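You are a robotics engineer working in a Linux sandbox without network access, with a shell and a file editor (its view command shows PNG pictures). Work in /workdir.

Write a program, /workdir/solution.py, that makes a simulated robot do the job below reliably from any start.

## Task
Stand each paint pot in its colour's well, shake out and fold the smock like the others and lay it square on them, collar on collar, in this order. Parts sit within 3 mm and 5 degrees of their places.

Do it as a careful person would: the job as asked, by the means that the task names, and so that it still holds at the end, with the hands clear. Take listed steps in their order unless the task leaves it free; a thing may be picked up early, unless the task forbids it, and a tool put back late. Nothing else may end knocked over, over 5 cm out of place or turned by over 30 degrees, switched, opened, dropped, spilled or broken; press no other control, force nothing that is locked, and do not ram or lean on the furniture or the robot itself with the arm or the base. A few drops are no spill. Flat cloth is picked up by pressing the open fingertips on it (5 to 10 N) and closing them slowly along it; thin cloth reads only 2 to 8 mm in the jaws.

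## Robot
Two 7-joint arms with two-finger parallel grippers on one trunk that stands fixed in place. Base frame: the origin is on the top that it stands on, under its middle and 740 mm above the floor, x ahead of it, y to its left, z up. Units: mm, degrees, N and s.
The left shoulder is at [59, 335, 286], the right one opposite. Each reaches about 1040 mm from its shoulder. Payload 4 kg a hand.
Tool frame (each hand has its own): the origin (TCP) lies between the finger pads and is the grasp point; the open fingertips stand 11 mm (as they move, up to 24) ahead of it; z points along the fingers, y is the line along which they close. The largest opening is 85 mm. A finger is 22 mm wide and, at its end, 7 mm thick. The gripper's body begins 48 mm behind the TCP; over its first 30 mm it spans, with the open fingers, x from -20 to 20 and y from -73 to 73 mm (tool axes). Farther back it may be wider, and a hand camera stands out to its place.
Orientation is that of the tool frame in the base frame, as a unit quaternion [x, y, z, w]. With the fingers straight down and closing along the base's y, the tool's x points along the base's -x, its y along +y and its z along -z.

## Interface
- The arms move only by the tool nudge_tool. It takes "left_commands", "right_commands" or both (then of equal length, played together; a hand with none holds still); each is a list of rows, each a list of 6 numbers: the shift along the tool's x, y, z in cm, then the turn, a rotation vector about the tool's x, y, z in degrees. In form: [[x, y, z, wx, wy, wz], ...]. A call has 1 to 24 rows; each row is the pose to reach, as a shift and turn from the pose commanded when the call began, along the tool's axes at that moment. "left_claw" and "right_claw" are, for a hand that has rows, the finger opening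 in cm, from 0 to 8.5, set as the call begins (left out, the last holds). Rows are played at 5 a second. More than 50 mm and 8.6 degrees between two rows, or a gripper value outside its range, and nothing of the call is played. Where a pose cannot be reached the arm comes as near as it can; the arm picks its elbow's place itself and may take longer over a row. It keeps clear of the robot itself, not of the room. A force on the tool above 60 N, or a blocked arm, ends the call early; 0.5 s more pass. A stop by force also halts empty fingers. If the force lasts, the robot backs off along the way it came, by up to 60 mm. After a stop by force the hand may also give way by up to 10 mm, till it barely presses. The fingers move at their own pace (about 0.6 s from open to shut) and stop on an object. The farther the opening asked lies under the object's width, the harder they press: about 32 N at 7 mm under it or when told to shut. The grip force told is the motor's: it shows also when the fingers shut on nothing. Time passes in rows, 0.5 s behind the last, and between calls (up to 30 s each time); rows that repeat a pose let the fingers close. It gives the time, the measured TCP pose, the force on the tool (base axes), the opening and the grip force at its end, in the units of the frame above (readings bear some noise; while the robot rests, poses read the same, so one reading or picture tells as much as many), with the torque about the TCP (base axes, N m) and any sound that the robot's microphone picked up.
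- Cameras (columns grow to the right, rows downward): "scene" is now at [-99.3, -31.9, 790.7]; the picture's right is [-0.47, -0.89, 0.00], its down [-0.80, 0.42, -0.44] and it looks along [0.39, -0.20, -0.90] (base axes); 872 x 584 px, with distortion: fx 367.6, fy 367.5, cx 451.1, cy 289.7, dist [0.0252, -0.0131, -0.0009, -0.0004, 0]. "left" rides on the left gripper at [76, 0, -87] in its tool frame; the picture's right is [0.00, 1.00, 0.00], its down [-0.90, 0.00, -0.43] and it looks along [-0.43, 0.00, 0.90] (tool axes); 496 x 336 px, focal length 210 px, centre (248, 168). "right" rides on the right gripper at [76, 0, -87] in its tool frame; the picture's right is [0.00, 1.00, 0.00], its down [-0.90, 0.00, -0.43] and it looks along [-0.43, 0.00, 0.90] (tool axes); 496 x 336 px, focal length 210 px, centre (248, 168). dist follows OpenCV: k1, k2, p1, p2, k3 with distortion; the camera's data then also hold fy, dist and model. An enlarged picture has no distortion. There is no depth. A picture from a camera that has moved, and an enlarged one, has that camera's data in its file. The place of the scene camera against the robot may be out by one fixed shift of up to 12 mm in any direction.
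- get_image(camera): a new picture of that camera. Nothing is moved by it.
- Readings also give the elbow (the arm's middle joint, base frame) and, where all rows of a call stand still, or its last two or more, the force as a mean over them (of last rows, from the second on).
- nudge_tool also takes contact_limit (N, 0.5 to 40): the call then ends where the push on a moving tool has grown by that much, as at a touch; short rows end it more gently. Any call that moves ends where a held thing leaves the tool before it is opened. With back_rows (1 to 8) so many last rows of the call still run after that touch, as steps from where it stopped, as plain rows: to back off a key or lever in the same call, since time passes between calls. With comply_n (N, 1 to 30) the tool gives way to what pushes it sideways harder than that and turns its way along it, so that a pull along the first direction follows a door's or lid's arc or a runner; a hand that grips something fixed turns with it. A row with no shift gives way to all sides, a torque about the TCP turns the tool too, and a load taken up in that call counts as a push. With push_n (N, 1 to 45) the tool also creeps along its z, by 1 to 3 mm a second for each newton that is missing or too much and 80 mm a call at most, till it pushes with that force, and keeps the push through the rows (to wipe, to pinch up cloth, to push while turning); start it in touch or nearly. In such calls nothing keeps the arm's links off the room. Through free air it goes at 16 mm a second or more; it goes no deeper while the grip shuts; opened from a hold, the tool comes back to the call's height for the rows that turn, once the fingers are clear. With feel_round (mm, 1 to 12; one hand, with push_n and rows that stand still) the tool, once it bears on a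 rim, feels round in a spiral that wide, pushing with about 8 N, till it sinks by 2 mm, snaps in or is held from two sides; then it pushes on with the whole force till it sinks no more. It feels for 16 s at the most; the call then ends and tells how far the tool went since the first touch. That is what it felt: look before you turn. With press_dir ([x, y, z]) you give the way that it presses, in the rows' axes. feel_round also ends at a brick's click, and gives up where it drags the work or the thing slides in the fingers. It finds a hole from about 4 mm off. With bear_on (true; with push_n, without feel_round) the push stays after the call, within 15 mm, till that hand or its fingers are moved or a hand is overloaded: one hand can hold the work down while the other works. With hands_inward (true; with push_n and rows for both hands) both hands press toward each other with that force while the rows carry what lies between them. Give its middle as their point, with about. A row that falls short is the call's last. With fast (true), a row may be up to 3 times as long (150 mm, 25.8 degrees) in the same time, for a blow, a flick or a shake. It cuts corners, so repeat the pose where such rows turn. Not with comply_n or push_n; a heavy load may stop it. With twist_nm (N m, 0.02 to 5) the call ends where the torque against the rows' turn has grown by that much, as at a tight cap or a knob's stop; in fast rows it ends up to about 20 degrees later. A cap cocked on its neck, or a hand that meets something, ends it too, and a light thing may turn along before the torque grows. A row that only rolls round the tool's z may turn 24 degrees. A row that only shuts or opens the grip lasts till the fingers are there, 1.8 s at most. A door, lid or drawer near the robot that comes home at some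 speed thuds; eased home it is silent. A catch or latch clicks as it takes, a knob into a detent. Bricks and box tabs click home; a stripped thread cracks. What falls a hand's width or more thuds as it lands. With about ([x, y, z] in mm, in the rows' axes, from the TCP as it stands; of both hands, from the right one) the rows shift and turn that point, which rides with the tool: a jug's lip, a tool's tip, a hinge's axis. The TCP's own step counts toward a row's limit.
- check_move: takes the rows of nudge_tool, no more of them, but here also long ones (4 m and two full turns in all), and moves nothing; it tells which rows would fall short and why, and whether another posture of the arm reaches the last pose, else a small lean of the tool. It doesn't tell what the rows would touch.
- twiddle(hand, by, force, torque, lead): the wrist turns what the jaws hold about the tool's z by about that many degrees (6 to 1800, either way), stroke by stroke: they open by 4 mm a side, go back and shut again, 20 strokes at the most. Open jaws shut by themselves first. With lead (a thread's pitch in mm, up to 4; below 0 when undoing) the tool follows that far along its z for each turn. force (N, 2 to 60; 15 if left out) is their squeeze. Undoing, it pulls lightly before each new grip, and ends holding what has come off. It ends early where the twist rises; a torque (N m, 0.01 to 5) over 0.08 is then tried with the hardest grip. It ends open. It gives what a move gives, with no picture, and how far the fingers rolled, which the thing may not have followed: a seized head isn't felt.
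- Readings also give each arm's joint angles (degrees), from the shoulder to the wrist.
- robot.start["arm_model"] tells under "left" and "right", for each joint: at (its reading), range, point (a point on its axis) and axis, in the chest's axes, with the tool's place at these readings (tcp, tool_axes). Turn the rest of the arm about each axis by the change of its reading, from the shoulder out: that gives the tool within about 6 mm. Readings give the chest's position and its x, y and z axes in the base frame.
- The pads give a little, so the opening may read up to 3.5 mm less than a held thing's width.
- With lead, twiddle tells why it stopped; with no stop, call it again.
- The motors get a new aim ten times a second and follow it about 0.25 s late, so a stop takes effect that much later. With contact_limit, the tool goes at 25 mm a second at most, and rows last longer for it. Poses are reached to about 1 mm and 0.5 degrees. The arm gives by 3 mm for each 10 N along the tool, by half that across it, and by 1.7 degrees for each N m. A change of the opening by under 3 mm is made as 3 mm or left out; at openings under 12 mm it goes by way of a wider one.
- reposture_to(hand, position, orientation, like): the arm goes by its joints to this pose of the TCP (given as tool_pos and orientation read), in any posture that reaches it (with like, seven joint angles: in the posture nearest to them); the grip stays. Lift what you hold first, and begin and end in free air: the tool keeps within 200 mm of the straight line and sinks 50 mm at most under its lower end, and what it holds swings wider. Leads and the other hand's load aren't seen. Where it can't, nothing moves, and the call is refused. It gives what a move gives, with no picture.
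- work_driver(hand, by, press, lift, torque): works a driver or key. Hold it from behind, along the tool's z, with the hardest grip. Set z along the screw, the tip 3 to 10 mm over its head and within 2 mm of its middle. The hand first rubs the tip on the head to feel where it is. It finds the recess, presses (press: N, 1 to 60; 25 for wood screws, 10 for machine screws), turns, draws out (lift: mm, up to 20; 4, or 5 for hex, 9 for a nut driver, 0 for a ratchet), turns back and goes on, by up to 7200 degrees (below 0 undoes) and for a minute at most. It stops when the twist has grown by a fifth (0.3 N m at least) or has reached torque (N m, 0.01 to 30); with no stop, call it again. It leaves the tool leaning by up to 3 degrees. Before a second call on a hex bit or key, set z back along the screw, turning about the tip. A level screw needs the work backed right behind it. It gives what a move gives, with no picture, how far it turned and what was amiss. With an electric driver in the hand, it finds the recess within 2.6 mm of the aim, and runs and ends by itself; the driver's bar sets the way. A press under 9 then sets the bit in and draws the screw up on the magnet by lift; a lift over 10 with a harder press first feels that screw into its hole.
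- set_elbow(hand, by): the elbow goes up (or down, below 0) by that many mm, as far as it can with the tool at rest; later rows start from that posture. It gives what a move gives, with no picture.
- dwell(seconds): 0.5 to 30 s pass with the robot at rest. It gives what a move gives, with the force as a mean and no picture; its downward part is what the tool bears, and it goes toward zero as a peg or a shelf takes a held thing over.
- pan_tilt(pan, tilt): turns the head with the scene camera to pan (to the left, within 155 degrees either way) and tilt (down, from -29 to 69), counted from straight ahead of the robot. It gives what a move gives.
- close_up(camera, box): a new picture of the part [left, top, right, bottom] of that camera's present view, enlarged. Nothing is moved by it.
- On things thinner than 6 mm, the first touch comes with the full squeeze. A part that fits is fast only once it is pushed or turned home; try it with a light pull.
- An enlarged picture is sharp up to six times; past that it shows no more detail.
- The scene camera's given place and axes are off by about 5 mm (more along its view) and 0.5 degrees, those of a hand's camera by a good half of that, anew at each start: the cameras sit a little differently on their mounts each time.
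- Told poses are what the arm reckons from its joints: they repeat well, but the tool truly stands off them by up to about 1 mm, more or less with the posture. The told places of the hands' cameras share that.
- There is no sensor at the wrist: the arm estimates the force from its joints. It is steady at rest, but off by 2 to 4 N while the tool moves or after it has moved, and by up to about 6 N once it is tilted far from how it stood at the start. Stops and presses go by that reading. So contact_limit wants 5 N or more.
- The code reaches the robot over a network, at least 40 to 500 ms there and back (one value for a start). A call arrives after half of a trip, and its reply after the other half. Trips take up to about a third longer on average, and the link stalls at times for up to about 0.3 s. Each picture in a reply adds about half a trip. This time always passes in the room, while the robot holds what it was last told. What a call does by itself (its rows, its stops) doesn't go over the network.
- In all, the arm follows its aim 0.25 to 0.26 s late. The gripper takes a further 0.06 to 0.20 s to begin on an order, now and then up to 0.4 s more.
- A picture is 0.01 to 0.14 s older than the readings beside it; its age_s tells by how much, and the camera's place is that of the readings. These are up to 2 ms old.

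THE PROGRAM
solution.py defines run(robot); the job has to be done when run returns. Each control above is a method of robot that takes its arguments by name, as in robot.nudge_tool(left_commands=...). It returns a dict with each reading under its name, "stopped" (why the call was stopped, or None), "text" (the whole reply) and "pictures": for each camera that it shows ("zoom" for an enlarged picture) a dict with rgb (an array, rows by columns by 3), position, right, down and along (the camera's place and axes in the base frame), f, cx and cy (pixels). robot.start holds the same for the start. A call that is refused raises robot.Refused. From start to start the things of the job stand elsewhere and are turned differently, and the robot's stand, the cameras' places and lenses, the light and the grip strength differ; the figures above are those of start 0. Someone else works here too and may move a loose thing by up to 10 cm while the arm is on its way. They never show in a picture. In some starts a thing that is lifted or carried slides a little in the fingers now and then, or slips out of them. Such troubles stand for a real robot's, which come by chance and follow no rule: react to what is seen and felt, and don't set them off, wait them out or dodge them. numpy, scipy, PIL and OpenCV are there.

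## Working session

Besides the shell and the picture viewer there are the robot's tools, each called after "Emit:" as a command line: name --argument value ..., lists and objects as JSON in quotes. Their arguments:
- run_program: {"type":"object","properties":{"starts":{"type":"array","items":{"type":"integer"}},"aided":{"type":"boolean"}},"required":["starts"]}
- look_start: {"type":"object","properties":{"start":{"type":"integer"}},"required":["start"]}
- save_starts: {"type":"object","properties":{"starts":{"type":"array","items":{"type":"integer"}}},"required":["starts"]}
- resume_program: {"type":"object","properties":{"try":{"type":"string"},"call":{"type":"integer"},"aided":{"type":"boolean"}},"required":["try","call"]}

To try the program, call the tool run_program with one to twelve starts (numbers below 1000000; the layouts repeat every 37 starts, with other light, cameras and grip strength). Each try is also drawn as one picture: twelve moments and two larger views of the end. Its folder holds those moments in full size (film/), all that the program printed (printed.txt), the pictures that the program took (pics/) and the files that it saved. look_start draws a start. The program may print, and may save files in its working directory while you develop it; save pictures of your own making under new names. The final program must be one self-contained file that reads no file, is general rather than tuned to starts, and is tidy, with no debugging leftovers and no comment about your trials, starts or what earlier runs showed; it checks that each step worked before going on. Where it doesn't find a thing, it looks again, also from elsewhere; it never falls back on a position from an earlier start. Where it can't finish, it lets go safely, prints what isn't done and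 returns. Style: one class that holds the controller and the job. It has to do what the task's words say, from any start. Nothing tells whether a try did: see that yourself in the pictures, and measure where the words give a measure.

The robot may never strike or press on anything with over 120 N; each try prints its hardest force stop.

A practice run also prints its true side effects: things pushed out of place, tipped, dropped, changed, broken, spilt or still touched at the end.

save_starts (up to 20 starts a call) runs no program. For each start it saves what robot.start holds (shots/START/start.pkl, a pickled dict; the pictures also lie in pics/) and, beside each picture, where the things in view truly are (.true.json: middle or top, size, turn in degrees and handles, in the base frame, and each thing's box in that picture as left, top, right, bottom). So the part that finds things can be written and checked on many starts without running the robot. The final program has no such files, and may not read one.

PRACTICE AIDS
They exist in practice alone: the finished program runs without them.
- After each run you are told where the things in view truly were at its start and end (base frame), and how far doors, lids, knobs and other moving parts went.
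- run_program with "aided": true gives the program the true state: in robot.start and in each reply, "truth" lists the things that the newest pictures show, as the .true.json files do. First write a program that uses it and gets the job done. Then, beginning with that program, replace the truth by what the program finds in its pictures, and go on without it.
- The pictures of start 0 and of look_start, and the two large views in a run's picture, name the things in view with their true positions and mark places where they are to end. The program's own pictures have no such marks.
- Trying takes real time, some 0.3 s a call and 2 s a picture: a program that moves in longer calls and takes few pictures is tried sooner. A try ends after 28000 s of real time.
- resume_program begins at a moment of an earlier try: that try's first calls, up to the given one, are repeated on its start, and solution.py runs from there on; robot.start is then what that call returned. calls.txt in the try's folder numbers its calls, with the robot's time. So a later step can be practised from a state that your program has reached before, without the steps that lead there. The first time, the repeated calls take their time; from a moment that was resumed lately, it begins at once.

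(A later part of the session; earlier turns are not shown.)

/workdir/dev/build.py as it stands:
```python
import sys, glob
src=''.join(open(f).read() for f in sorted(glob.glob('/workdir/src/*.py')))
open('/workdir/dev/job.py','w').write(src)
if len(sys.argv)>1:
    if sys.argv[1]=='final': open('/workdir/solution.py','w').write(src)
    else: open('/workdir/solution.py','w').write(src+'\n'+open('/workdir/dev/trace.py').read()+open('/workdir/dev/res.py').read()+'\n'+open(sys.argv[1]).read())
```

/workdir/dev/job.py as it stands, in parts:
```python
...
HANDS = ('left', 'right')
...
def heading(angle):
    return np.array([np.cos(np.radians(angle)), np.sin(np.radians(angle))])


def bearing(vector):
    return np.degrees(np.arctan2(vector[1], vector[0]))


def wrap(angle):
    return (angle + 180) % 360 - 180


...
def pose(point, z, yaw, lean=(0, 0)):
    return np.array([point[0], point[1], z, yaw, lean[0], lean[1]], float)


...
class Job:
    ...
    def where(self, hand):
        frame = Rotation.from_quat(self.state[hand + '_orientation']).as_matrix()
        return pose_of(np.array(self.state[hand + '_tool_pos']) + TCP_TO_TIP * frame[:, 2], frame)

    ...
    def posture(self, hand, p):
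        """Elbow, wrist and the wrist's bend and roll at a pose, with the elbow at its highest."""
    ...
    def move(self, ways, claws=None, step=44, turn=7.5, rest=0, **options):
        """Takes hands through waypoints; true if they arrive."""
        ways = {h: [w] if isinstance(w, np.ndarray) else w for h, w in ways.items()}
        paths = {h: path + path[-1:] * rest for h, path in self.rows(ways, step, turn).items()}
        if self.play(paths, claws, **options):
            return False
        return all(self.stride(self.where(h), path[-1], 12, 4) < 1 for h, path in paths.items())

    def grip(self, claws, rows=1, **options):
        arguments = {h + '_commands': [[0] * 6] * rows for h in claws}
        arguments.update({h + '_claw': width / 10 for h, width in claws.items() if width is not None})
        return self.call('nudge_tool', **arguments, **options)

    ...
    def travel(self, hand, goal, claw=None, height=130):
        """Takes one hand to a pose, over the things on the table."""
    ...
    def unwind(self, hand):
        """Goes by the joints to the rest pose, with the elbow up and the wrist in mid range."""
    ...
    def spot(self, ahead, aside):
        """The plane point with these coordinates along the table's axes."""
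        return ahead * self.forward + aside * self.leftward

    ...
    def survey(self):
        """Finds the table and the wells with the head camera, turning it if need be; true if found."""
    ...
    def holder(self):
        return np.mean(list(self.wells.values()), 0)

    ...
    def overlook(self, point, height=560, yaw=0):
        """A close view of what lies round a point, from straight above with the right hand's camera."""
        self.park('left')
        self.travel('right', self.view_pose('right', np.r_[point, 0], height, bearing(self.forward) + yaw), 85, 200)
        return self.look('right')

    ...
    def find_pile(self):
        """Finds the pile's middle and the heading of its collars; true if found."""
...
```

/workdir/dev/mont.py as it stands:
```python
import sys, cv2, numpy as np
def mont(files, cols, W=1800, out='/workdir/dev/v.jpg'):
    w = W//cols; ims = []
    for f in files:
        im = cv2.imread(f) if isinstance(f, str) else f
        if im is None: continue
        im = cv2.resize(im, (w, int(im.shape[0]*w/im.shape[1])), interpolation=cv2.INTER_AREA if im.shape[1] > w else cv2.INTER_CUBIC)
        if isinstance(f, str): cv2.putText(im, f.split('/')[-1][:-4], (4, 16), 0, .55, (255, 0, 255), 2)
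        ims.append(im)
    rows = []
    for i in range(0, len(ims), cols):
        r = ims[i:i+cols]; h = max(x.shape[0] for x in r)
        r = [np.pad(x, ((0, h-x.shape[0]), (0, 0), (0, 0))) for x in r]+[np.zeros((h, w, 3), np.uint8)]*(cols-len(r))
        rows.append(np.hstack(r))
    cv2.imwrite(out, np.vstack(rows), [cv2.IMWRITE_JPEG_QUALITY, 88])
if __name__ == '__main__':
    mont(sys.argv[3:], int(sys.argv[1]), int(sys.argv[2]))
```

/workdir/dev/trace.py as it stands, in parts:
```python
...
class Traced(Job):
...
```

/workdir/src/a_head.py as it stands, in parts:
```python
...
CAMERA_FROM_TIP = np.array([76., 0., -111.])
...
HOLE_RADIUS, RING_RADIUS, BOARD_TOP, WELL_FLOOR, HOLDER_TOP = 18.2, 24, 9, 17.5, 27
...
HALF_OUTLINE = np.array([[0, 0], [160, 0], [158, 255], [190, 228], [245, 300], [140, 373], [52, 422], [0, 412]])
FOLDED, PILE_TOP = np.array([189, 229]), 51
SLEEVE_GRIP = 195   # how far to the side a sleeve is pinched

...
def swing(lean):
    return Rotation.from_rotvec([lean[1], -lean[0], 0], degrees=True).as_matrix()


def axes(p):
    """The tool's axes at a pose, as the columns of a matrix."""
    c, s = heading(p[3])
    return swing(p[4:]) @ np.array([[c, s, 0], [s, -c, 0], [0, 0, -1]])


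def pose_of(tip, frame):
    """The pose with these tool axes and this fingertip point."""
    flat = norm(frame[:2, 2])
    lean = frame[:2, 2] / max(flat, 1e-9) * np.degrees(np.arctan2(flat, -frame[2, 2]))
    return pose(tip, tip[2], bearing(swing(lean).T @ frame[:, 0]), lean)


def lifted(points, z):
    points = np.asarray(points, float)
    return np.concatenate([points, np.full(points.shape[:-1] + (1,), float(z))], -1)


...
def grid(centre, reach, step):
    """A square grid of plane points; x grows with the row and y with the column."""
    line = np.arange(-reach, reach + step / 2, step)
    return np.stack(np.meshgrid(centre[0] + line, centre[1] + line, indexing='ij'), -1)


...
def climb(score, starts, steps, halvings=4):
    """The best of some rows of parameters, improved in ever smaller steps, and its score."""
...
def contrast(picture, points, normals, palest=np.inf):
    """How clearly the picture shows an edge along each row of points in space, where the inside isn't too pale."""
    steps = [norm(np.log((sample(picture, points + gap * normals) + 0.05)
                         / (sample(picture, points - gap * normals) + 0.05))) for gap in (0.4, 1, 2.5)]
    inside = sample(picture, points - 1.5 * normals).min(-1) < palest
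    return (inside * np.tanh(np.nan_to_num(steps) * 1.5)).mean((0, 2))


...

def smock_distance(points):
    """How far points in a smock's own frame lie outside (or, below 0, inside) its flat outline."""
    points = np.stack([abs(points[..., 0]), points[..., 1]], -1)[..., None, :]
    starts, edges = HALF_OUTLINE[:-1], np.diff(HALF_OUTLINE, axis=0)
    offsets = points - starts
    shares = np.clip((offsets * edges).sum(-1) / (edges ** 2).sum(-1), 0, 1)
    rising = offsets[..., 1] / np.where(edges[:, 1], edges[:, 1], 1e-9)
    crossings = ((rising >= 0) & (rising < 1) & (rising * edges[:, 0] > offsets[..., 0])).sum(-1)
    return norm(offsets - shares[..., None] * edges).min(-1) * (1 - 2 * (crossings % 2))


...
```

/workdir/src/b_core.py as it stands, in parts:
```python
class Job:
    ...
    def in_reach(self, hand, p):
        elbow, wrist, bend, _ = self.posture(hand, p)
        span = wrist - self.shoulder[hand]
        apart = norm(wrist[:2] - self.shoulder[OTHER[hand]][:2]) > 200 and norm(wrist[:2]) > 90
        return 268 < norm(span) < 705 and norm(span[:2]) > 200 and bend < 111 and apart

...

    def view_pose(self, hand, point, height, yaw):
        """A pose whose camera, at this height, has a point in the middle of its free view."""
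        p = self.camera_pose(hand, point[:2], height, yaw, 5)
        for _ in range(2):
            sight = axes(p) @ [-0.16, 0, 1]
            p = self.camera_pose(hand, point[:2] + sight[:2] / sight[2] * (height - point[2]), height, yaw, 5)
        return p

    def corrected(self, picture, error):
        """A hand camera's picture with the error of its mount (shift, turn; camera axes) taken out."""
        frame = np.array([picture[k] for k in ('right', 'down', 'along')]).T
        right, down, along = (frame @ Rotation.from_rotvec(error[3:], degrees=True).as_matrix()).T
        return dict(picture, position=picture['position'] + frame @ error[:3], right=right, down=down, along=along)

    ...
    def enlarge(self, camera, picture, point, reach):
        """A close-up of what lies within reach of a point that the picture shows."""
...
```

```bash
cd /workdir; for s in 1 22 6; do grep -o "^\[\(60\|130\|145\|161\|182\|201\|212\|226\|243\)\].*real=[0-9./]*" runs/031_start$s/log.txt | tr '\n' ' '; echo; done; for s in 1 20 22 34 6 9; do ls runs/031_start$s | grep memo | tr '\n' ' '; grep "NOTE pile\|NOTE fit" runs/031_start$s/log.txt | cut -c1-150; done; sed -n '/^\[202\]/,/^\[213\]/p' runs/031_start1/log.txt | cut -c1-200 | grep -v TRUTH
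```

```text
[60] nudge_tool  real=1.3/71 [130] close_up right real=0.5/144 [145] get_image left real=1.6/276 [161] get_image right real=0.6/457 [182] get_image right real=1.3/670 [201] get_image right real=1.9/867 [212] get_image right real=0.9/948 [226] get_image right real=0.6/1040 [243] get_image right real=0.8/1282 
[60] nudge_tool  real=1.0/64 [130] get_image right real=0.4/151 [145] nudge_tool  real=0.6/167 [161] nudge_tool  real=1.7/187 [182] nudge_tool  real=22.5/289 [201] nudge_tool  real=0.5/519 [212] nudge_tool  real=27.2/646 [226] nudge_tool  real=46.9/771 [243] nudge_tool  real=0.9/918 
[60] get_image right real=1.0/88 [130] nudge_tool  real=1.4/202 [145] get_image right real=0.9/251 [161] nudge_tool  real=41.1/342 [182] nudge_tool  real=1.5/657 [201] get_image right real=1.0/920 [212] get_image scene real=3.1/1065 [226] nudge_tool  real=10.7/1215 [243] nudge_tool  real=1.0/1366 
memo_136.pkl memo_162.pkl memo_183.pkl memo_202.pkl memo_213.pkl memo_227.pkl NOTE pile [ 388.3 -704.   182. ] (np.float64(-87.56936668793084), np.float64(-582.6708872804262), np.float64(426.8477709039098))
NOTE fit [  144.3 -1075.8    80.2] [-218.2 -195.3] 11.49222187470984 True 290.79
NOTE fit [  71.9 -216.9  318. ] [-175.3 -177.5] 5.910590591493051 True 803.25
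NOTE fit [ 290.4 -118.3  271.5] [-207.8 -178.5] 4.4393350883993685 True 1051.83
NOTE fit [ 302.1 -119.9  270. ] [-208.5 -178.1] 3.3545667869902305 False 1087.74
memo_158.pkl memo_185.pkl memo_205.pkl memo_225.pkl memo_238.pkl memo_252.pkl NOTE pile [ 304.1 -534.8  176.6] (np.float64(59.48389143405768), np.float64(-412.5690160022523), np.float64(326.90327432554466))
NOTE fit [ -31.9 -945.4   77.2] [ -70.7 -198.9] 11.86070347806549 True 294.66
NOTE fit [ 15.8 -48.1 312. ] [-132.  -184.3] 4.282296132212692 False 843.3
NOTE fit [195.5  27.9 276.8] [-142.2 -177.8] 7.425823258420158 True 970.11
NOTE fit [230.   42.6 271.5] [-146.6 -178.4] 2.7870327289674113 False 1085.76
memo_177.pkl memo_201.pkl memo_222.pkl memo_243.pkl memo_255.pkl memo_268.pkl NOTE pile [ 303.1 -753.9  171.9] (np.float64(-187.7308002722836), np.float64(-621.5680225970679), np.float64(329.66134869283246))
NOTE fit [-322.2 -985.3   37.5] [-584.9 -232.5] 11.729628775994472 True 296.1
NOTE fit [  33.7 -328.   318. ] [-154.2 -182.1] 5.14349947121742 True 847.53
NOTE fit [ 218.1 -213.9  273.8] [-142.8 -179.2] 4.2197056990849875 True 1061.91
NOTE fit [ 229.4 -208.   276.8] [-132.5 -176.7] 3.8458738972407507 False 1122.75
memo_133.pkl memo_158.pkl memo_177.pkl memo_198.pkl memo_217.pkl memo_230.pkl memo_241.pkl NOTE pile [ 400.  -801.2  166. ] (np.float64(-193.0150181494244), np.float64(-660.0328182271741), np.float64(429.81700055166857))
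NOTE fit [  170.4 -1209.4    90. ] [ -46.8 -182.6] 11.467697832759747 True 288.54
NOTE fit [  95.5 -321.3  317.2] [-193.7 -179.3] 4.062361731074494 True 933.03
NOTE fit [ 267.6 -232.1  276.8] [-192.4 -176.2] 5.399012659182658 False 1012.41
NOTE fit [ 306.7 -223.   269.2] [-211.5 -178.5] 3.1843954667873424 True 1087.83
NOTE fit [ 313.6 -232.8  268.5] [-206.9 -178. ] 3.9195719871047108 False 1091.16
memo_156.pkl memo_182.pkl memo_202.pkl memo_223.pkl memo_243.pkl memo_256.pkl memo_267.pkl NOTE pile [ 753.4 -324.6  212.3] (np.float64(-191.2295802352294), np.float64(-620.0640721604337), np.float64(577.1917374528275))
NOTE fit [ 816.7 -866.7  115.5] [-241.  -157.4] 12.07201414112361 True 294.12
NOTE fit [ 224.3 -222.1    1.5] [ -59.  -132.1] 4.396837081235421 True 989.28
NOTE fit [328.3 -22.4 313.5] [ -93.7 -132. ] 5.225446753382519 False 1067.94
NOTE fit [312.8   4.7 311.2] [-122.8 -135.1] 3.7360964783287787 True 1098.36
NOTE fit [307.2 -23.9 315.8] [-103.7 -133. ] 4.430811868964854 False 1053.36
memo_139.pkl memo_167.pkl memo_189.pkl memo_210.pkl memo_223.pkl NOTE pile [ 412.6 -535.8  181.7] (np.float64(109.28846097350095), np.float64(-419.7214156993128), np.float64(430.5500543968043))
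NOTE fit [ 130.2 -833.    85.5] [  75.9 -171.7] 11.503865711794163 True 304.38
NOTE fit [134.4  23.8 307.5] [-208.4 -180.6] 5.579562046289555 True 854.46
NOTE fit [269.7  77.7 274.5] [-208.3 -177.4] 6.648295048781828 True 965.52
NOTE fit [291.2 102.5 274.5] [-216.2 -178. ] 4.3181948653398186 False 1085.67
[202] nudge_tool  real=1.0/868 t=348.9  
      R n=1 [ 343.  -334.3  442.8   -0.3    4.9    0.1] w=85.3 F=[-1.5, 0.2, -0.1] q=[1, -7, 2, 84, 0, 98, 1]
NOTE fit [ 302.1 -119.9  270. ] [-208.5 -178.1] 3.3545667869902305 False 1087.74
NOTE pinch {'left': (np.float64(-0.2995025951571336), array([ 447.5, -130.3,    7. ,  270. ,   -0. ,   -0. ])), 'right': (np.float64(0.13099996792743046), array([ 502.4, -462.2,    7. ,  235. ,   -0. 
[203] nudge_tool  real=10.4/879 t=355.8  left_claw=3.0 right_claw=3.0
      L n=21 [ 449.1 -128.3    6.   -89.6    0.1    0.1] w=30.4 F=[0.4, -0.2, 0.2] q=[44, 56, -11, 70, 11, 55, 33]
      R n=21 [ 503.1 -462.7    8.4 -125.    -0.1   -0.1] w=30.4 F=[-1.5, 1.4, 0.1] q=[-8, 42, 14, 103, -15, 36, -95]
[204] nudge_tool  real=6.5/885 t=357.1  push_n=7
      L n=3 [ 449.6 -128.7    2.4  -89.6   -0.     0.2] w=30.7 F=[-0.4, 2.3, 7.2] q=[44, 57, -11, 70, 11, 54, 33]
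      R n=3 [ 504.  -462.9    1.8 -125.    -0.3   -0. ] w=30.7 F=[-1.4, 0.9, 5.0] q=[-8, 43, 13, 103, -16, 36, -94]
[205] nudge_tool  real=8.2/893 t=358.6  left_claw=0.0 right_claw=0.0 push_n=7
      L n=2 [ 448.3 -130.7    2.8  -89.7   -0.1   -0.1] w=3.1 F=[-0.5, -0.6, 5.8] q=[44, 57, -11, 70, 11, 54, 33]
      R n=2 [ 502.6 -461.9    2.3 -124.9    0.1   -0.1] w=2.3 F=[-2.1, 1.9, 6.8] q=[-8, 43, 13, 104, -16, 35, -94]
[206] nudge_tool  real=20.4/914 t=362.0  
      L n=12 [ 372.8 -131.    13.5  -89.9   34.9    1.5] w=3.1 F=[-0.8, -0.5, -0.6] q=[90, 52, 23, 100, 35, 28, -17]
      R n=12 [ 340.6 -468.3   15.2 -127.9   15.5    9.7] w=2.3 F=[0.6, 1.5, -0.2] q=[-65, 35, -26, 138, -35, 6, -49]
[207] get_image scene real=2.3/916
[208] nudge_tool  real=8.7/925 t=363.9  left_claw=3.0 right_claw=3.0
      L n=2 [ 373.2 -130.8   13.9  -89.8   35.3    1.3] w=29.9 F=[-0.5, 0.5, 1.2] q=[91, 52, 24, 100, 36, 28, -18]
      R n=2 [ 340.8 -468.3   15.3 -127.9   15.5    9.7] w=30.4 F=[0.5, 1.4, -0.3] q=[-65, 35, -26, 138, -35, 6, -49]
[209] nudge_tool  real=12.4/937 t=366.0  
      L n=6 [ 333.3 -132.   124.4  -89.9   34.9    1.3] w=29.9 F=[-0.6, 0.7, -1.6] q=[93, 38, 20, 98, 33, 43, -11]
      R n=6 [ 300.9 -470.6  126.  -128.    15.4    9.9] w=30.4 F=[-0.7, 0.6, 0.3] q=[-64, 10, -13, 135, -28, 36, -54]
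[210] nudge_tool  real=4.3/942 t=369.7  left_claw=8.5
      L n=15 [476.4 379.8 329.5   7.1   0.1  -0.2] w=84.8 F=[1.0, -0.6, -0.4] q=[29, 18, 51, 82, -14, 86, 14]
[211] nudge_tool  real=5.3/947 t=374.4  right_claw=8.5
      R n=20 [ 323.6 -326.9  442.7   -0.2    5.2   -0. ] w=84.8 F=[-1.0, 0.9, 0.1] q=[-33, -11, -24, 86, -5, 99, 8]
[212] get_image right real=0.9/948
NOTE paint 6
[213] nudge_tool  real=1.0/949 t=375.6  
```

```bash
cd /workdir; cat > dev/x5.py <<'EOF'
def board(j):
    j.overlook(j.pile[:2], 560, -90)
    t = [(t['name'][:7], t['centre'][:2], t['yaw']) for t in j.truth if t['name'] in ('smock board', 'folded smock')]
    print(t); b = [x for x in t if 'smock b' in x[0]][0]
    return np.r_[b[1], j.pile[2] + (b[2] - j.pile[2]) % 180 - 90]
def run(robot):
    j = Traced(robot)
    j.survey()
    for h in HANDS: j.unwind(h)
    j.find_pile(); print('pile', j.pile)
    b = board(j); print(b)
    n = heading(b[2] - 90)   # toward the left
    # press and drag
    for force in (10, 25):
        p = pose(b[:2] + n * 113, 3, bearing(n) if abs(j.posture('right', pose(b[:2] + n * 113, 3, bearing(n)))[3]) < 150 else bearing(-n))
        j.travel('right', p + [0, 0, 60, 0, 0, 0], 85); j.move({'right': p}, step=15)
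        for _ in range(2): j.grip({'right': None}, 3, push_n=force)
        p = j.where('right')
        j.move({'right': p + np.r_[n * 60, 0, 0, 0, 0]}, step=10, push_n=force); print('drag', force, j.state['right_wrist_force'], j.where('right') - p)
        j.move({'right': j.where('right') + [0, 0, 100, 0, 0, 0]})
        b = board(j); n = heading(b[2] - 90)
    def push(b, goal, side):
        n0, n1 = (side * heading(f[2] - 90) for f in (b, goal))
        at = lambda f, n, gap, z: pose(f[:2] - n * (121 + gap), z, bearing(-n), 8 * n)
        flip = 180 * (max(abs(j.posture('right', at(f, n, 0, 0))[3]) for f, n in ((b, n0), (goal, n1))) > 160)
        way = [at(b, n0, 22, 80), at(b, n0, 22, -9), at(b, n0, 0, -9), at(goal, n1, 0, -9), at(goal, n1, 15, -9), at(goal, n1, 30, 120)]
        way = [p + [0, 0, 0, flip, 0, 0] for p in way]
        j.travel('right', way[0], 85)
        j.move({'right': way[1]}, step=20)
        j.move({'right': way[2:4]}, step=14); print('push', flip, j.state['right_wrist_force'], j.where('right'), way[3])
        j.move({'right': way[4:]})
        j.pile = goal
    goal = np.r_[j.spot(b[:2] @ j.forward + 30, j.holder() @ j.leftward - 290), bearing(-j.forward)]
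    goal[2] = b[2] + wrap(goal[2] - b[2])
    print('goal', goal)
    push(b, goal, 1); c = board(j)
    push(c, b, -1); board(j)
EOF
python dev/build.py dev/x5.py
```

```text
(no output)
```

Emit:
run_program --starts '[34,22,24]' --aided true

```text
start 34: the program crashed; ended at 22 s after 8 calls; force stops 0; side effects: none; picture: runs/036_start34/film.png
truly, at the start (base frame, mm): paint pot middle [382.0, 56.0, 23.0], turned 16.0 degrees; paint pot middle [515.0, -179.0, 32.0], turned 119.0 degrees; paint pot middle [415.0, -153.0, 32.0], turned 100.0 degrees; paint pot middle [492.0, -20.0, 32.0], turned -150.0 degrees; paint pot middle [440.0, -94.0, 32.0], turned 95.0 degrees; yellow painting smock middle [91.0, -886.0, 32.0], its own corners (two of the hem, then the upper outer ends) [[103.0, -964.0, 1.0], [88.0, -893.0, 1.0], [186.0, -828.0, 1.0], [19.0, -947.0, 1.0]], the middle of its top edge [106.0, -801.0, 5.0], 21% lying open; folded smock middle [400.0, -798.0, 40.0], turned 76.0 degrees; folded smock middle [390.0, -797.0, 19.0], turned 74.0 degrees; smock board middle [393.0, -801.0, 5.0], turned 75.0 degrees; pots board middle [370.0, -85.0, 5.0], turned 90.0 degrees; beech pot holder middle [288.0, -85.0, 18.0], turned 90.0 degrees
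truly, at the end (base frame, mm): paint pot middle [382.0, 56.0, 23.0], turned 16.0 degrees; paint pot middle [515.0, -179.0, 32.0], turned 119.0 degrees; paint pot middle [415.0, -153.0, 32.0], turned 100.0 degrees; paint pot middle [492.0, -20.0, 32.0], turned -150.0 degrees; paint pot middle [440.0, -94.0, 32.0], turned 95.0 degrees; yellow painting smock middle [91.0, -886.0, 32.0], its own corners (two of the hem, then the upper outer ends) [[103.0, -964.0, 1.0], [88.0, -893.0, 1.0], [186.0, -828.0, 1.0], [19.0, -947.0, 1.0]], the middle of its top edge [106.0, -801.0, 5.0], 21% lying open; folded smock middle [400.0, -798.0, 40.0], turned 76.0 degrees
pile [ 402.8 -801.2  165.1]
[('folded ', [400.0, -798.0], 76.0)]
Traceback (most recent call last):
  File "solution.py", line 1273, in run
    b = board(j); print(b)
  File "solution.py", line 1266, in board
    print(t); b = [x for x in t if 'smock b' in x[0]][0]
                  ~~~~~~~~~~~~~~~~~~~~~~~~~~~~~~~~~~~^^^
IndexError: list index out of range

start 22: the program crashed; ended at 20 s after 8 calls; force stops 0; side effects: none; picture: runs/036_start22/film.png
truly, at the start (base frame, mm): paint pot middle [351.0, 61.0, 18.0], turned -6.0 degrees; paint pot middle [464.0, -116.0, 18.0], turned -86.0 degrees; paint pot middle [347.0, -156.0, 32.0], turned -144.0 degrees; paint pot middle [465.0, -24.0, 19.0], turned 98.0 degrees; paint pot middle [280.0, -98.0, 32.0], turned -90.0 degrees; yellow painting smock middle [-34.0, -864.0, 32.0], its own corners (two of the hem, then the upper outer ends) [[-1.0, -936.0, 1.0], [-35.0, -871.0, 1.0], [40.0, -782.0, 1.0], [-86.0, -942.0, 1.0]], the middle of its top edge [-43.0, -778.0, 5.0], 20% lying open; folded smock middle [300.0, -748.0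, 40.0], turned 84.0 degrees; folded smock middle [290.0, -745.0, 19.0], turned 81.0 degrees; smock board middle [295.0, -752.0, 5.0], turned 83.0 degrees; pots board middle [270.0, -85.0, 5.0], turned 90.0 degrees; beech pot holder middle [188.0, -85.0, 18.0], turned 90.0 degrees
truly, at the end (base frame, mm): paint pot middle [351.0, 61.0, 18.0], turned -6.0 degrees; paint pot middle [464.0, -116.0, 18.0], turned -86.0 degrees; paint pot middle [347.0, -156.0, 32.0], turned -144.0 degrees; paint pot middle [465.0, -24.0, 19.0], turned 98.0 degrees; paint pot middle [280.0, -98.0, 32.0], turned -90.0 degrees; yellow painting smock middle [-34.0, -864.0, 32.0], its own corners (two of the hem, then the upper outer ends) [[-1.0, -936.0, 1.0], [-35.0, -871.0, 1.0], [40.0, -782.0, 1.0], [-86.0, -942.0, 1.0]], the middle of its top edge [-43.0, -778.0, 5.0], 20% lying open; folded smock middle [300.0, -748.0, 40.0], turned 84.0 degrees; folded smock middle [290.0, -745.0, 19.0], turned 81.0 degrees
pile [ 304.3 -754.8  172.4]
[('folded ', [300.0, -748.0], 84.0), ('folded ', [290.0, -745.0], 81.0)]
Traceback (most recent call last):
  File "solution.py", line 1273, in run
    b = board(j); print(b)
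  File "solution.py", line 1266, in board
    print(t); b = [x for x in t if 'smock b' in x[0]][0]
                  ~~~~~~~~~~~~~~~~~~~~~~~~~~~~~~~~~~~^^^
IndexError: list index out of range

start 24: the program crashed; ended at 25 s after 9 calls; force stops 0; side effects: none; picture: runs/036_start24/film.png
truly, at the start (base frame, mm): paint pot middle [188.0, 319.0, 23.0], turned 132.0 degrees; paint pot middle [394.0, 156.0, 32.0], turned -9.0 degrees; paint pot middle [331.0, 114.0, 32.0], turned 145.0 degrees; paint pot middle [306.0, 233.0, 32.0], turned 170.0 degrees; paint pot middle [283.0, 162.0, 32.0], turned -165.0 degrees; yellow painting smock middle [586.0, -639.0, 32.0], its own corners (two of the hem, then the upper outer ends) [[637.0, -699.0, 2.0], [587.0, -647.0, 1.0], [634.0, -540.0, 1.0], [557.0, -729.0, 1.0]], the middle of its top edge [553.0, -559.0, 5.0], 20% lying open; pots board middle [251.0, 130.0, 5.0], turned 135.0 degrees; beech pot holder middle [193.0, 72.0, 18.0], turned 135.0 degrees; folded smock middle [816.0, -389.0, 40.0], turned 132.0 degrees
truly, at the end (base frame, mm): paint pot middle [188.0, 319.0, 23.0], turned 132.0 degrees; paint pot middle [394.0, 156.0, 32.0], turned -9.0 degrees; paint pot middle [331.0, 114.0, 32.0], turned 145.0 degrees; paint pot middle [306.0, 233.0, 32.0], turned 170.0 degrees; paint pot middle [283.0, 162.0, 32.0], turned -165.0 degrees; yellow painting smock middle [586.0, -639.0, 32.0], its own corners (two of the hem, then the upper outer ends) [[637.0, -699.0, 2.0], [587.0, -647.0, 1.0], [634.0, -540.0, 1.0], [557.0, -729.0, 1.0]], the middle of its top edge [553.0, -559.0, 5.0], 20% lying open
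pile None
Traceback (most recent call last):
  File "solution.py", line 1273, in run
    b = board(j); print(b)
  File "solution.py", line 1264, in board
    j.overlook(j.pile[:2], 560, -90)
               ~~~~~~^^^^
TypeError: 'NoneType' object is not subscriptable
```

```bash
cd /workdir; cat runs/036_start24/log.txt | cut -c1-200; ls runs/036_start24/pics runs/036_start34/pics; python - <<'EOF'
import cv2,glob,sys
sys.path.insert(0,'/workdir/dev')
from mont import mont
fs=sorted(glob.glob('/workdir/runs/036_start24/pics/*right*.png'))[-3:]+sorted(glob.glob('/workdir/runs/036_start34/pics/*.png'))[-3:]
mont([cv2.resize(cv2.imread(f),(496,336)) for f in fs],3,1488)
EOF
```

```text
[1] get_image scene real=1.2/1
[2] reposture_to  real=4.7/6 t=8.7  hand=left
      L n=0 [307.3 669.6 330.5  53.9   0.2   0.1] w=85.1 F=[-0.3, -0.5, -1.7] q=[-53, 15, 2, 81, -1, 84, 1]
[3] reposture_to  real=5.4/11 t=17.5  hand=right
      R n=0 [ 471.2 -244.1  329.6   11.9    0.     0. ] w=85.1 F=[-0.5, -0.6, 0.1] q=[11, 15, -1, 81, 0, 84, 0]
[4] nudge_tool  real=2.0/13 t=20.2  right_claw=8.5
      R n=9 [ 799.1 -380.2  433.9  -46.2   33.4   -5.9] w=85.1 F=[-0.8, -0.9, -0.8] q=[2, 37, 13, 36, -5, 73, -41]
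[5] get_image right real=0.6/14
[6] nudge_tool  real=1.0/15 t=22.0  right_claw=8.5
      R n=5 [ 611.8 -259.   439.3  -44.9    9.7   -2.9] w=85.1 F=[-1.1, -1.0, -0.4] q=[14, 30, 12, 38, -2, 103, -50]
[7] get_image right real=0.5/16
[8] nudge_tool  real=1.7/17 t=25.0  right_claw=8.5
      R n=11 [1007.9 -520.1  451.4  -47.    69.6  -17.4] w=85.1 F=[-2.0, -0.8, -2.1] q=[-7, 53, 10, 34, -6, 22, -35]
[9] get_image right real=0.9/18
runs/036_start24/pics:
000_left.json
000_left.png
000_right.json
000_right.png
000_scene.json
000_scene.png
001_scene.json
001_scene.png
007_right.json
007_right.png
009_right.json
009_right.png
012_right.json
012_right.png

runs/036_start34/pics:
000_left.json
000_left.png
000_right.json
000_right.png
000_scene.json
000_scene.png
001_scene.json
001_scene.png
007_right.json
007_right.png
008_zoom.json
008_zoom.png
011_right.json
011_right.png
```

View /workdir/dev/v.jpg

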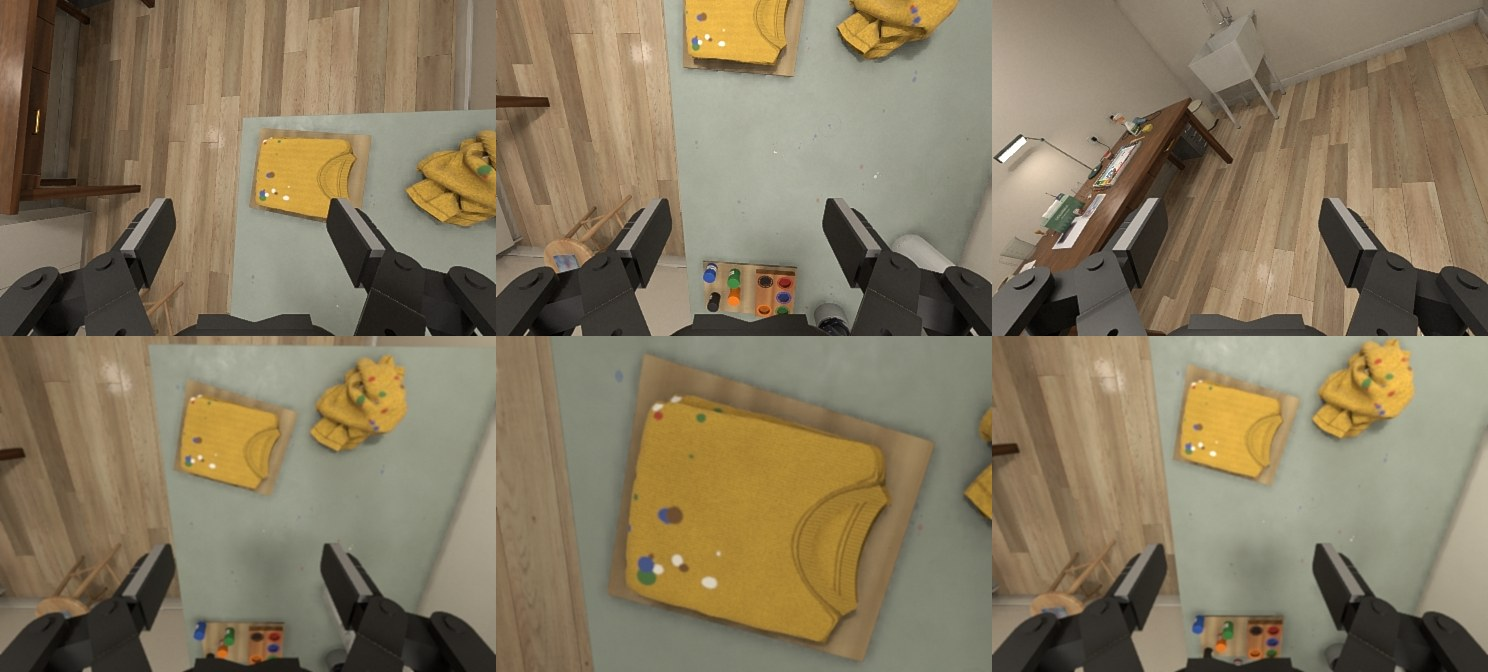

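```bash
cd /workdir; python - <<'EOF'
import re
p='src/b_core.py'; s=open(p).read()
a=s.index('    def view_pose'); b=s.index('    def corrected')
s=s[:a]+'''    def view_pose(self, hand, point, height, yaw):
        """A pose whose camera, at this height, has a point in the middle of its free view, from as steeply as it can."""
        outward = heading(bearing(point[:2] - self.shoulder[hand][:2]))
        poses = []
        for angle in sorted(range(-30, 50, 2), key=abs):
            frame = swing(outward * angle) @ axes(pose(point, 0, yaw, heading(yaw) * 5))
            sight = frame @ [-0.16, 0, 1]
            poses.append(pose_of(point + sight / sight[2] * (height - point[2]) - frame @ CAMERA_FROM_TIP, frame))
        return next((p for p in poses if self.in_reach(hand, p)), poses[0])

'''+s[b:]
open(p,'w').write(s)
p='src/a_head.py'; s=open(p).read()
s=s.replace("FOLDED, PILE_TOP = np.array([189, 229]), 51\n","FOLDED, PILE_BOARD, PILE_TOP = np.array([189, 229]), np.array([220, 270]), 51\n")
s=s.replace('''def smock_distance(points):''','''def fit_board(picture, guess):
    """Frame and contrast of the board under a pile."""
    along = np.linspace(-0.9, 0.9, 16)
    unit = np.vstack([np.c_[along, np.full(16, side)][:, ::order] for side in (-1, 1) for order in (-1, 1)])
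    outline, normals = lifted(unit * PILE_BOARD / 2, BOARD_TOP), lifted(np.trunc(unit), 0)

    def score(frames):
        turns = Rotation.from_euler('z', frames[:, 2:] - 90, degrees=True).as_matrix().transpose(0, 2, 1)
        return contrast(picture, lifted(frames[:, None, :2], 0) + outline @ turns, normals @ turns)

    starts = [[*point, guess[2] + turn] for point in grid(guess, 24, 3).reshape(-1, 2) for turn in np.arange(-9, 10, 1.5)]
    return climb(score, starts, [1, 1, 0.5])


def smock_distance(points):''')
open(p,'w').write(s)
p='dev/x5.py'; s=open(p).read()
a=s.index('def board'); b=s.index('def run')
s='''def board(j):
    picture = j.overlook(j.pile[:2], 560, -90)
    zoom = j.enlarge('right', picture, np.r_[j.pile[:2], 9], 190)
    b, c = fit_board(zoom, j.pile); j.pile = b
    t = [(t['centre'][:2], t['yaw']) for t in j.truth if t['name'] in ('smock board', 'folded smock')]
    print('board', b, round(c, 2), t)
    return b
'''+s[b:]
s=s.replace("b = board(j); print(b)","b = board(j)")
open(p,'w').write(s)
EOF
python dev/build.py dev/x5.py
```

```text
(no output)
```

Emit:
run_program --starts '[34,24]' --aided true

```text
start 34: the program ran to its end; ended at 108 s after 48 calls; force stops 0; side effects: none; picture: runs/037_start34/film.png
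truly, at the start (base frame, mm): paint pot middle [382.0, 56.0, 23.0], turned 16.0 degrees; paint pot middle [515.0, -179.0, 32.0], turned 119.0 degrees; paint pot middle [415.0, -153.0, 32.0], turned 100.0 degrees; paint pot middle [492.0, -20.0, 32.0], turned -150.0 degrees; paint pot middle [440.0, -94.0, 32.0], turned 95.0 degrees; yellow painting smock middle [91.0, -886.0, 32.0], its own corners (two of the hem, then the upper outer ends) [[103.0, -964.0, 1.0], [88.0, -893.0, 1.0], [186.0, -828.0, 1.0], [19.0, -947.0, 1.0]], the middle of its top edge [106.0, -801.0, 5.0], 21% lying open; folded smock middle [400.0, -798.0, 40.0], turned 76.0 degrees; folded smock middle [390.0, -797.0, 19.0], turned 74.0 degrees; smock board middle [393.0, -801.0, 5.0], turned 75.0 degrees; pots board middle [370.0, -85.0, 5.0], turned 90.0 degrees; beech pot holder middle [288.0, -85.0, 18.0], turned 90.0 degrees
truly, at the end (base frame, mm): paint pot middle [382.0, 56.0, 23.0], turned 16.0 degrees; paint pot middle [515.0, -179.0, 32.0], turned 119.0 degrees; paint pot middle [415.0, -153.0, 32.0], turned 100.0 degrees; paint pot middle [492.0, -20.0, 32.0], turned -150.0 degrees; paint pot middle [440.0, -94.0, 32.0], turned 95.0 degrees; yellow painting smock middle [91.0, -886.0, 32.0], its own corners (two of the hem, then the upper outer ends) [[103.0, -964.0, 1.0], [88.0, -893.0, 1.0], [186.0, -828.0, 1.0], [19.0, -947.0, 1.0]], the middle of its top edge [106.0, -801.0, 5.0], 21% lying open; folded smock middle [411.0, -749.0, 40.0], turned 77.0 degrees; folded smock middle [401.0, -748.0, 19.0], turned 75.0 degrees
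pile [ 402.5 -800.2  166. ]
board [ 393.9 -799.6  165.3] 0.26 [([400.0, -798.0], 76.0), ([390.0, -797.0], 74.0)]
drag 10 [-4.2, -7.5, 10.8] [15.5 51.9 -0.4 -0.3  0.  -0.6]
board [ 398.6 -783.3  165.9] 0.15 [([415.0, -741.0], 77.0), ([405.0, -740.0], 74.0)]
drag 25 [-3.6, -9.5, 24.1] [14.6 50.  -0.2 -0.3  0.6 -0.6]
board [ 406.7 -754.7  166.2] 0.1 [([430.0, -685.0], 77.0)]
goal [ 433.6 -390.4  180.5]
push 0 [-1.6, -0.2, 1.5] [ 434.8 -511.1   -8.6  -89.3    0.1    7.9] [ 434.6 -511.4   -9.   -89.5   -0.1    8. ]
board [ 442.2 -391.   180.8] 0.21 [([446.0, -387.0], 92.0), ([436.0, -392.0], 89.0)]
push 0 [-1.7, 1.2, 2.7] [ 434.9 -637.3   -8.5   76.1   -1.9   -7.9] [ 435.6 -637.2   -9.    76.2   -1.9   -7.8]
board [ 405.1 -751.8  166.4] 0.27 [([411.0, -749.0], 77.0), ([401.0, -748.0], 75.0)]

start 24: the program ran to its end; ended at 104 s after 49 calls; force stops 0; side effects: smock pile was pushed out of place; smock pile was pushed out of place; picture: runs/037_start24/film.png
truly, at the start (base frame, mm): paint pot middle [188.0, 319.0, 23.0], turned 132.0 degrees; paint pot middle [394.0, 156.0, 32.0], turned -9.0 degrees; paint pot middle [331.0, 114.0, 32.0], turned 145.0 degrees; paint pot middle [306.0, 233.0, 32.0], turned 170.0 degrees; paint pot middle [283.0, 162.0, 32.0], turned -165.0 degrees; yellow painting smock middle [586.0, -639.0, 32.0], its own corners (two of the hem, then the upper outer ends) [[637.0, -699.0, 2.0], [587.0, -647.0, 1.0], [634.0, -540.0, 1.0], [557.0, -729.0, 1.0]], the middle of its top edge [553.0, -559.0, 5.0], 20% lying open; pots board middle [251.0, 130.0, 5.0], turned 135.0 degrees; beech pot holder middle [193.0, 72.0, 18.0], turned 135.0 degrees; folded smock middle [816.0, -389.0, 40.0], turned 132.0 degrees
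truly, at the end (base frame, mm): paint pot middle [188.0, 319.0, 23.0], turned 132.0 degrees; paint pot middle [394.0, 156.0, 32.0], turned -9.0 degrees; paint pot middle [331.0, 114.0, 32.0], turned 145.0 degrees; paint pot middle [306.0, 233.0, 32.0], turned 170.0 degrees; paint pot middle [283.0, 162.0, 32.0], turned -165.0 degrees; yellow painting smock middle [586.0, -639.0, 32.0], its own corners (two of the hem, then the upper outer ends) [[637.0, -699.0, 2.0], [587.0, -647.0, 1.0], [634.0, -540.0, 1.0], [557.0, -729.0, 1.0]], the middle of its top edge [553.0, -559.0, 5.0], 20% lying open
pile [ 814.6 -393.9  221.2]
board [ 826.5 -412.1  220.3] 0.25 [([816.0, -389.0], 132.0)]
drag 10 [0.0, -0.6, 0.9] [-41.1  45.  -15.3   0.3  -0.3   0.1]
board [ 817.3 -400.9  220.2] 0.19 [([783.0, -345.0], 137.0)]
drag 25 [-1.0, -2.0, 17.3] [-35.8  43.2 -17.5  -0.1   0.7   0.3]
board [ 817.5 -401.2  220.3] 0.2 [([750.0, -307.0], 134.0)]
goal [494.6 -35.9 225. ]
push 0 [5.6, -3.3, 13.0] [ 580.6 -116.9   -8.2  -45.3   -4.5    7.2] [ 580.2 -121.4   -9.   -45.    -5.7    5.7]
board [517.1 -13.4 220.1] 0.1 [([520.0, 79.0], 114.0)]
push 0 [-3.4, -1.9, 5.3] [ 747.7 -315.4    4.2  129.8    8.2   -5.5] [ 739.2 -308.9   -9.   130.3    5.2   -6.1]
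board [ 844.1 -374.9  212.4] 0.14 []
```

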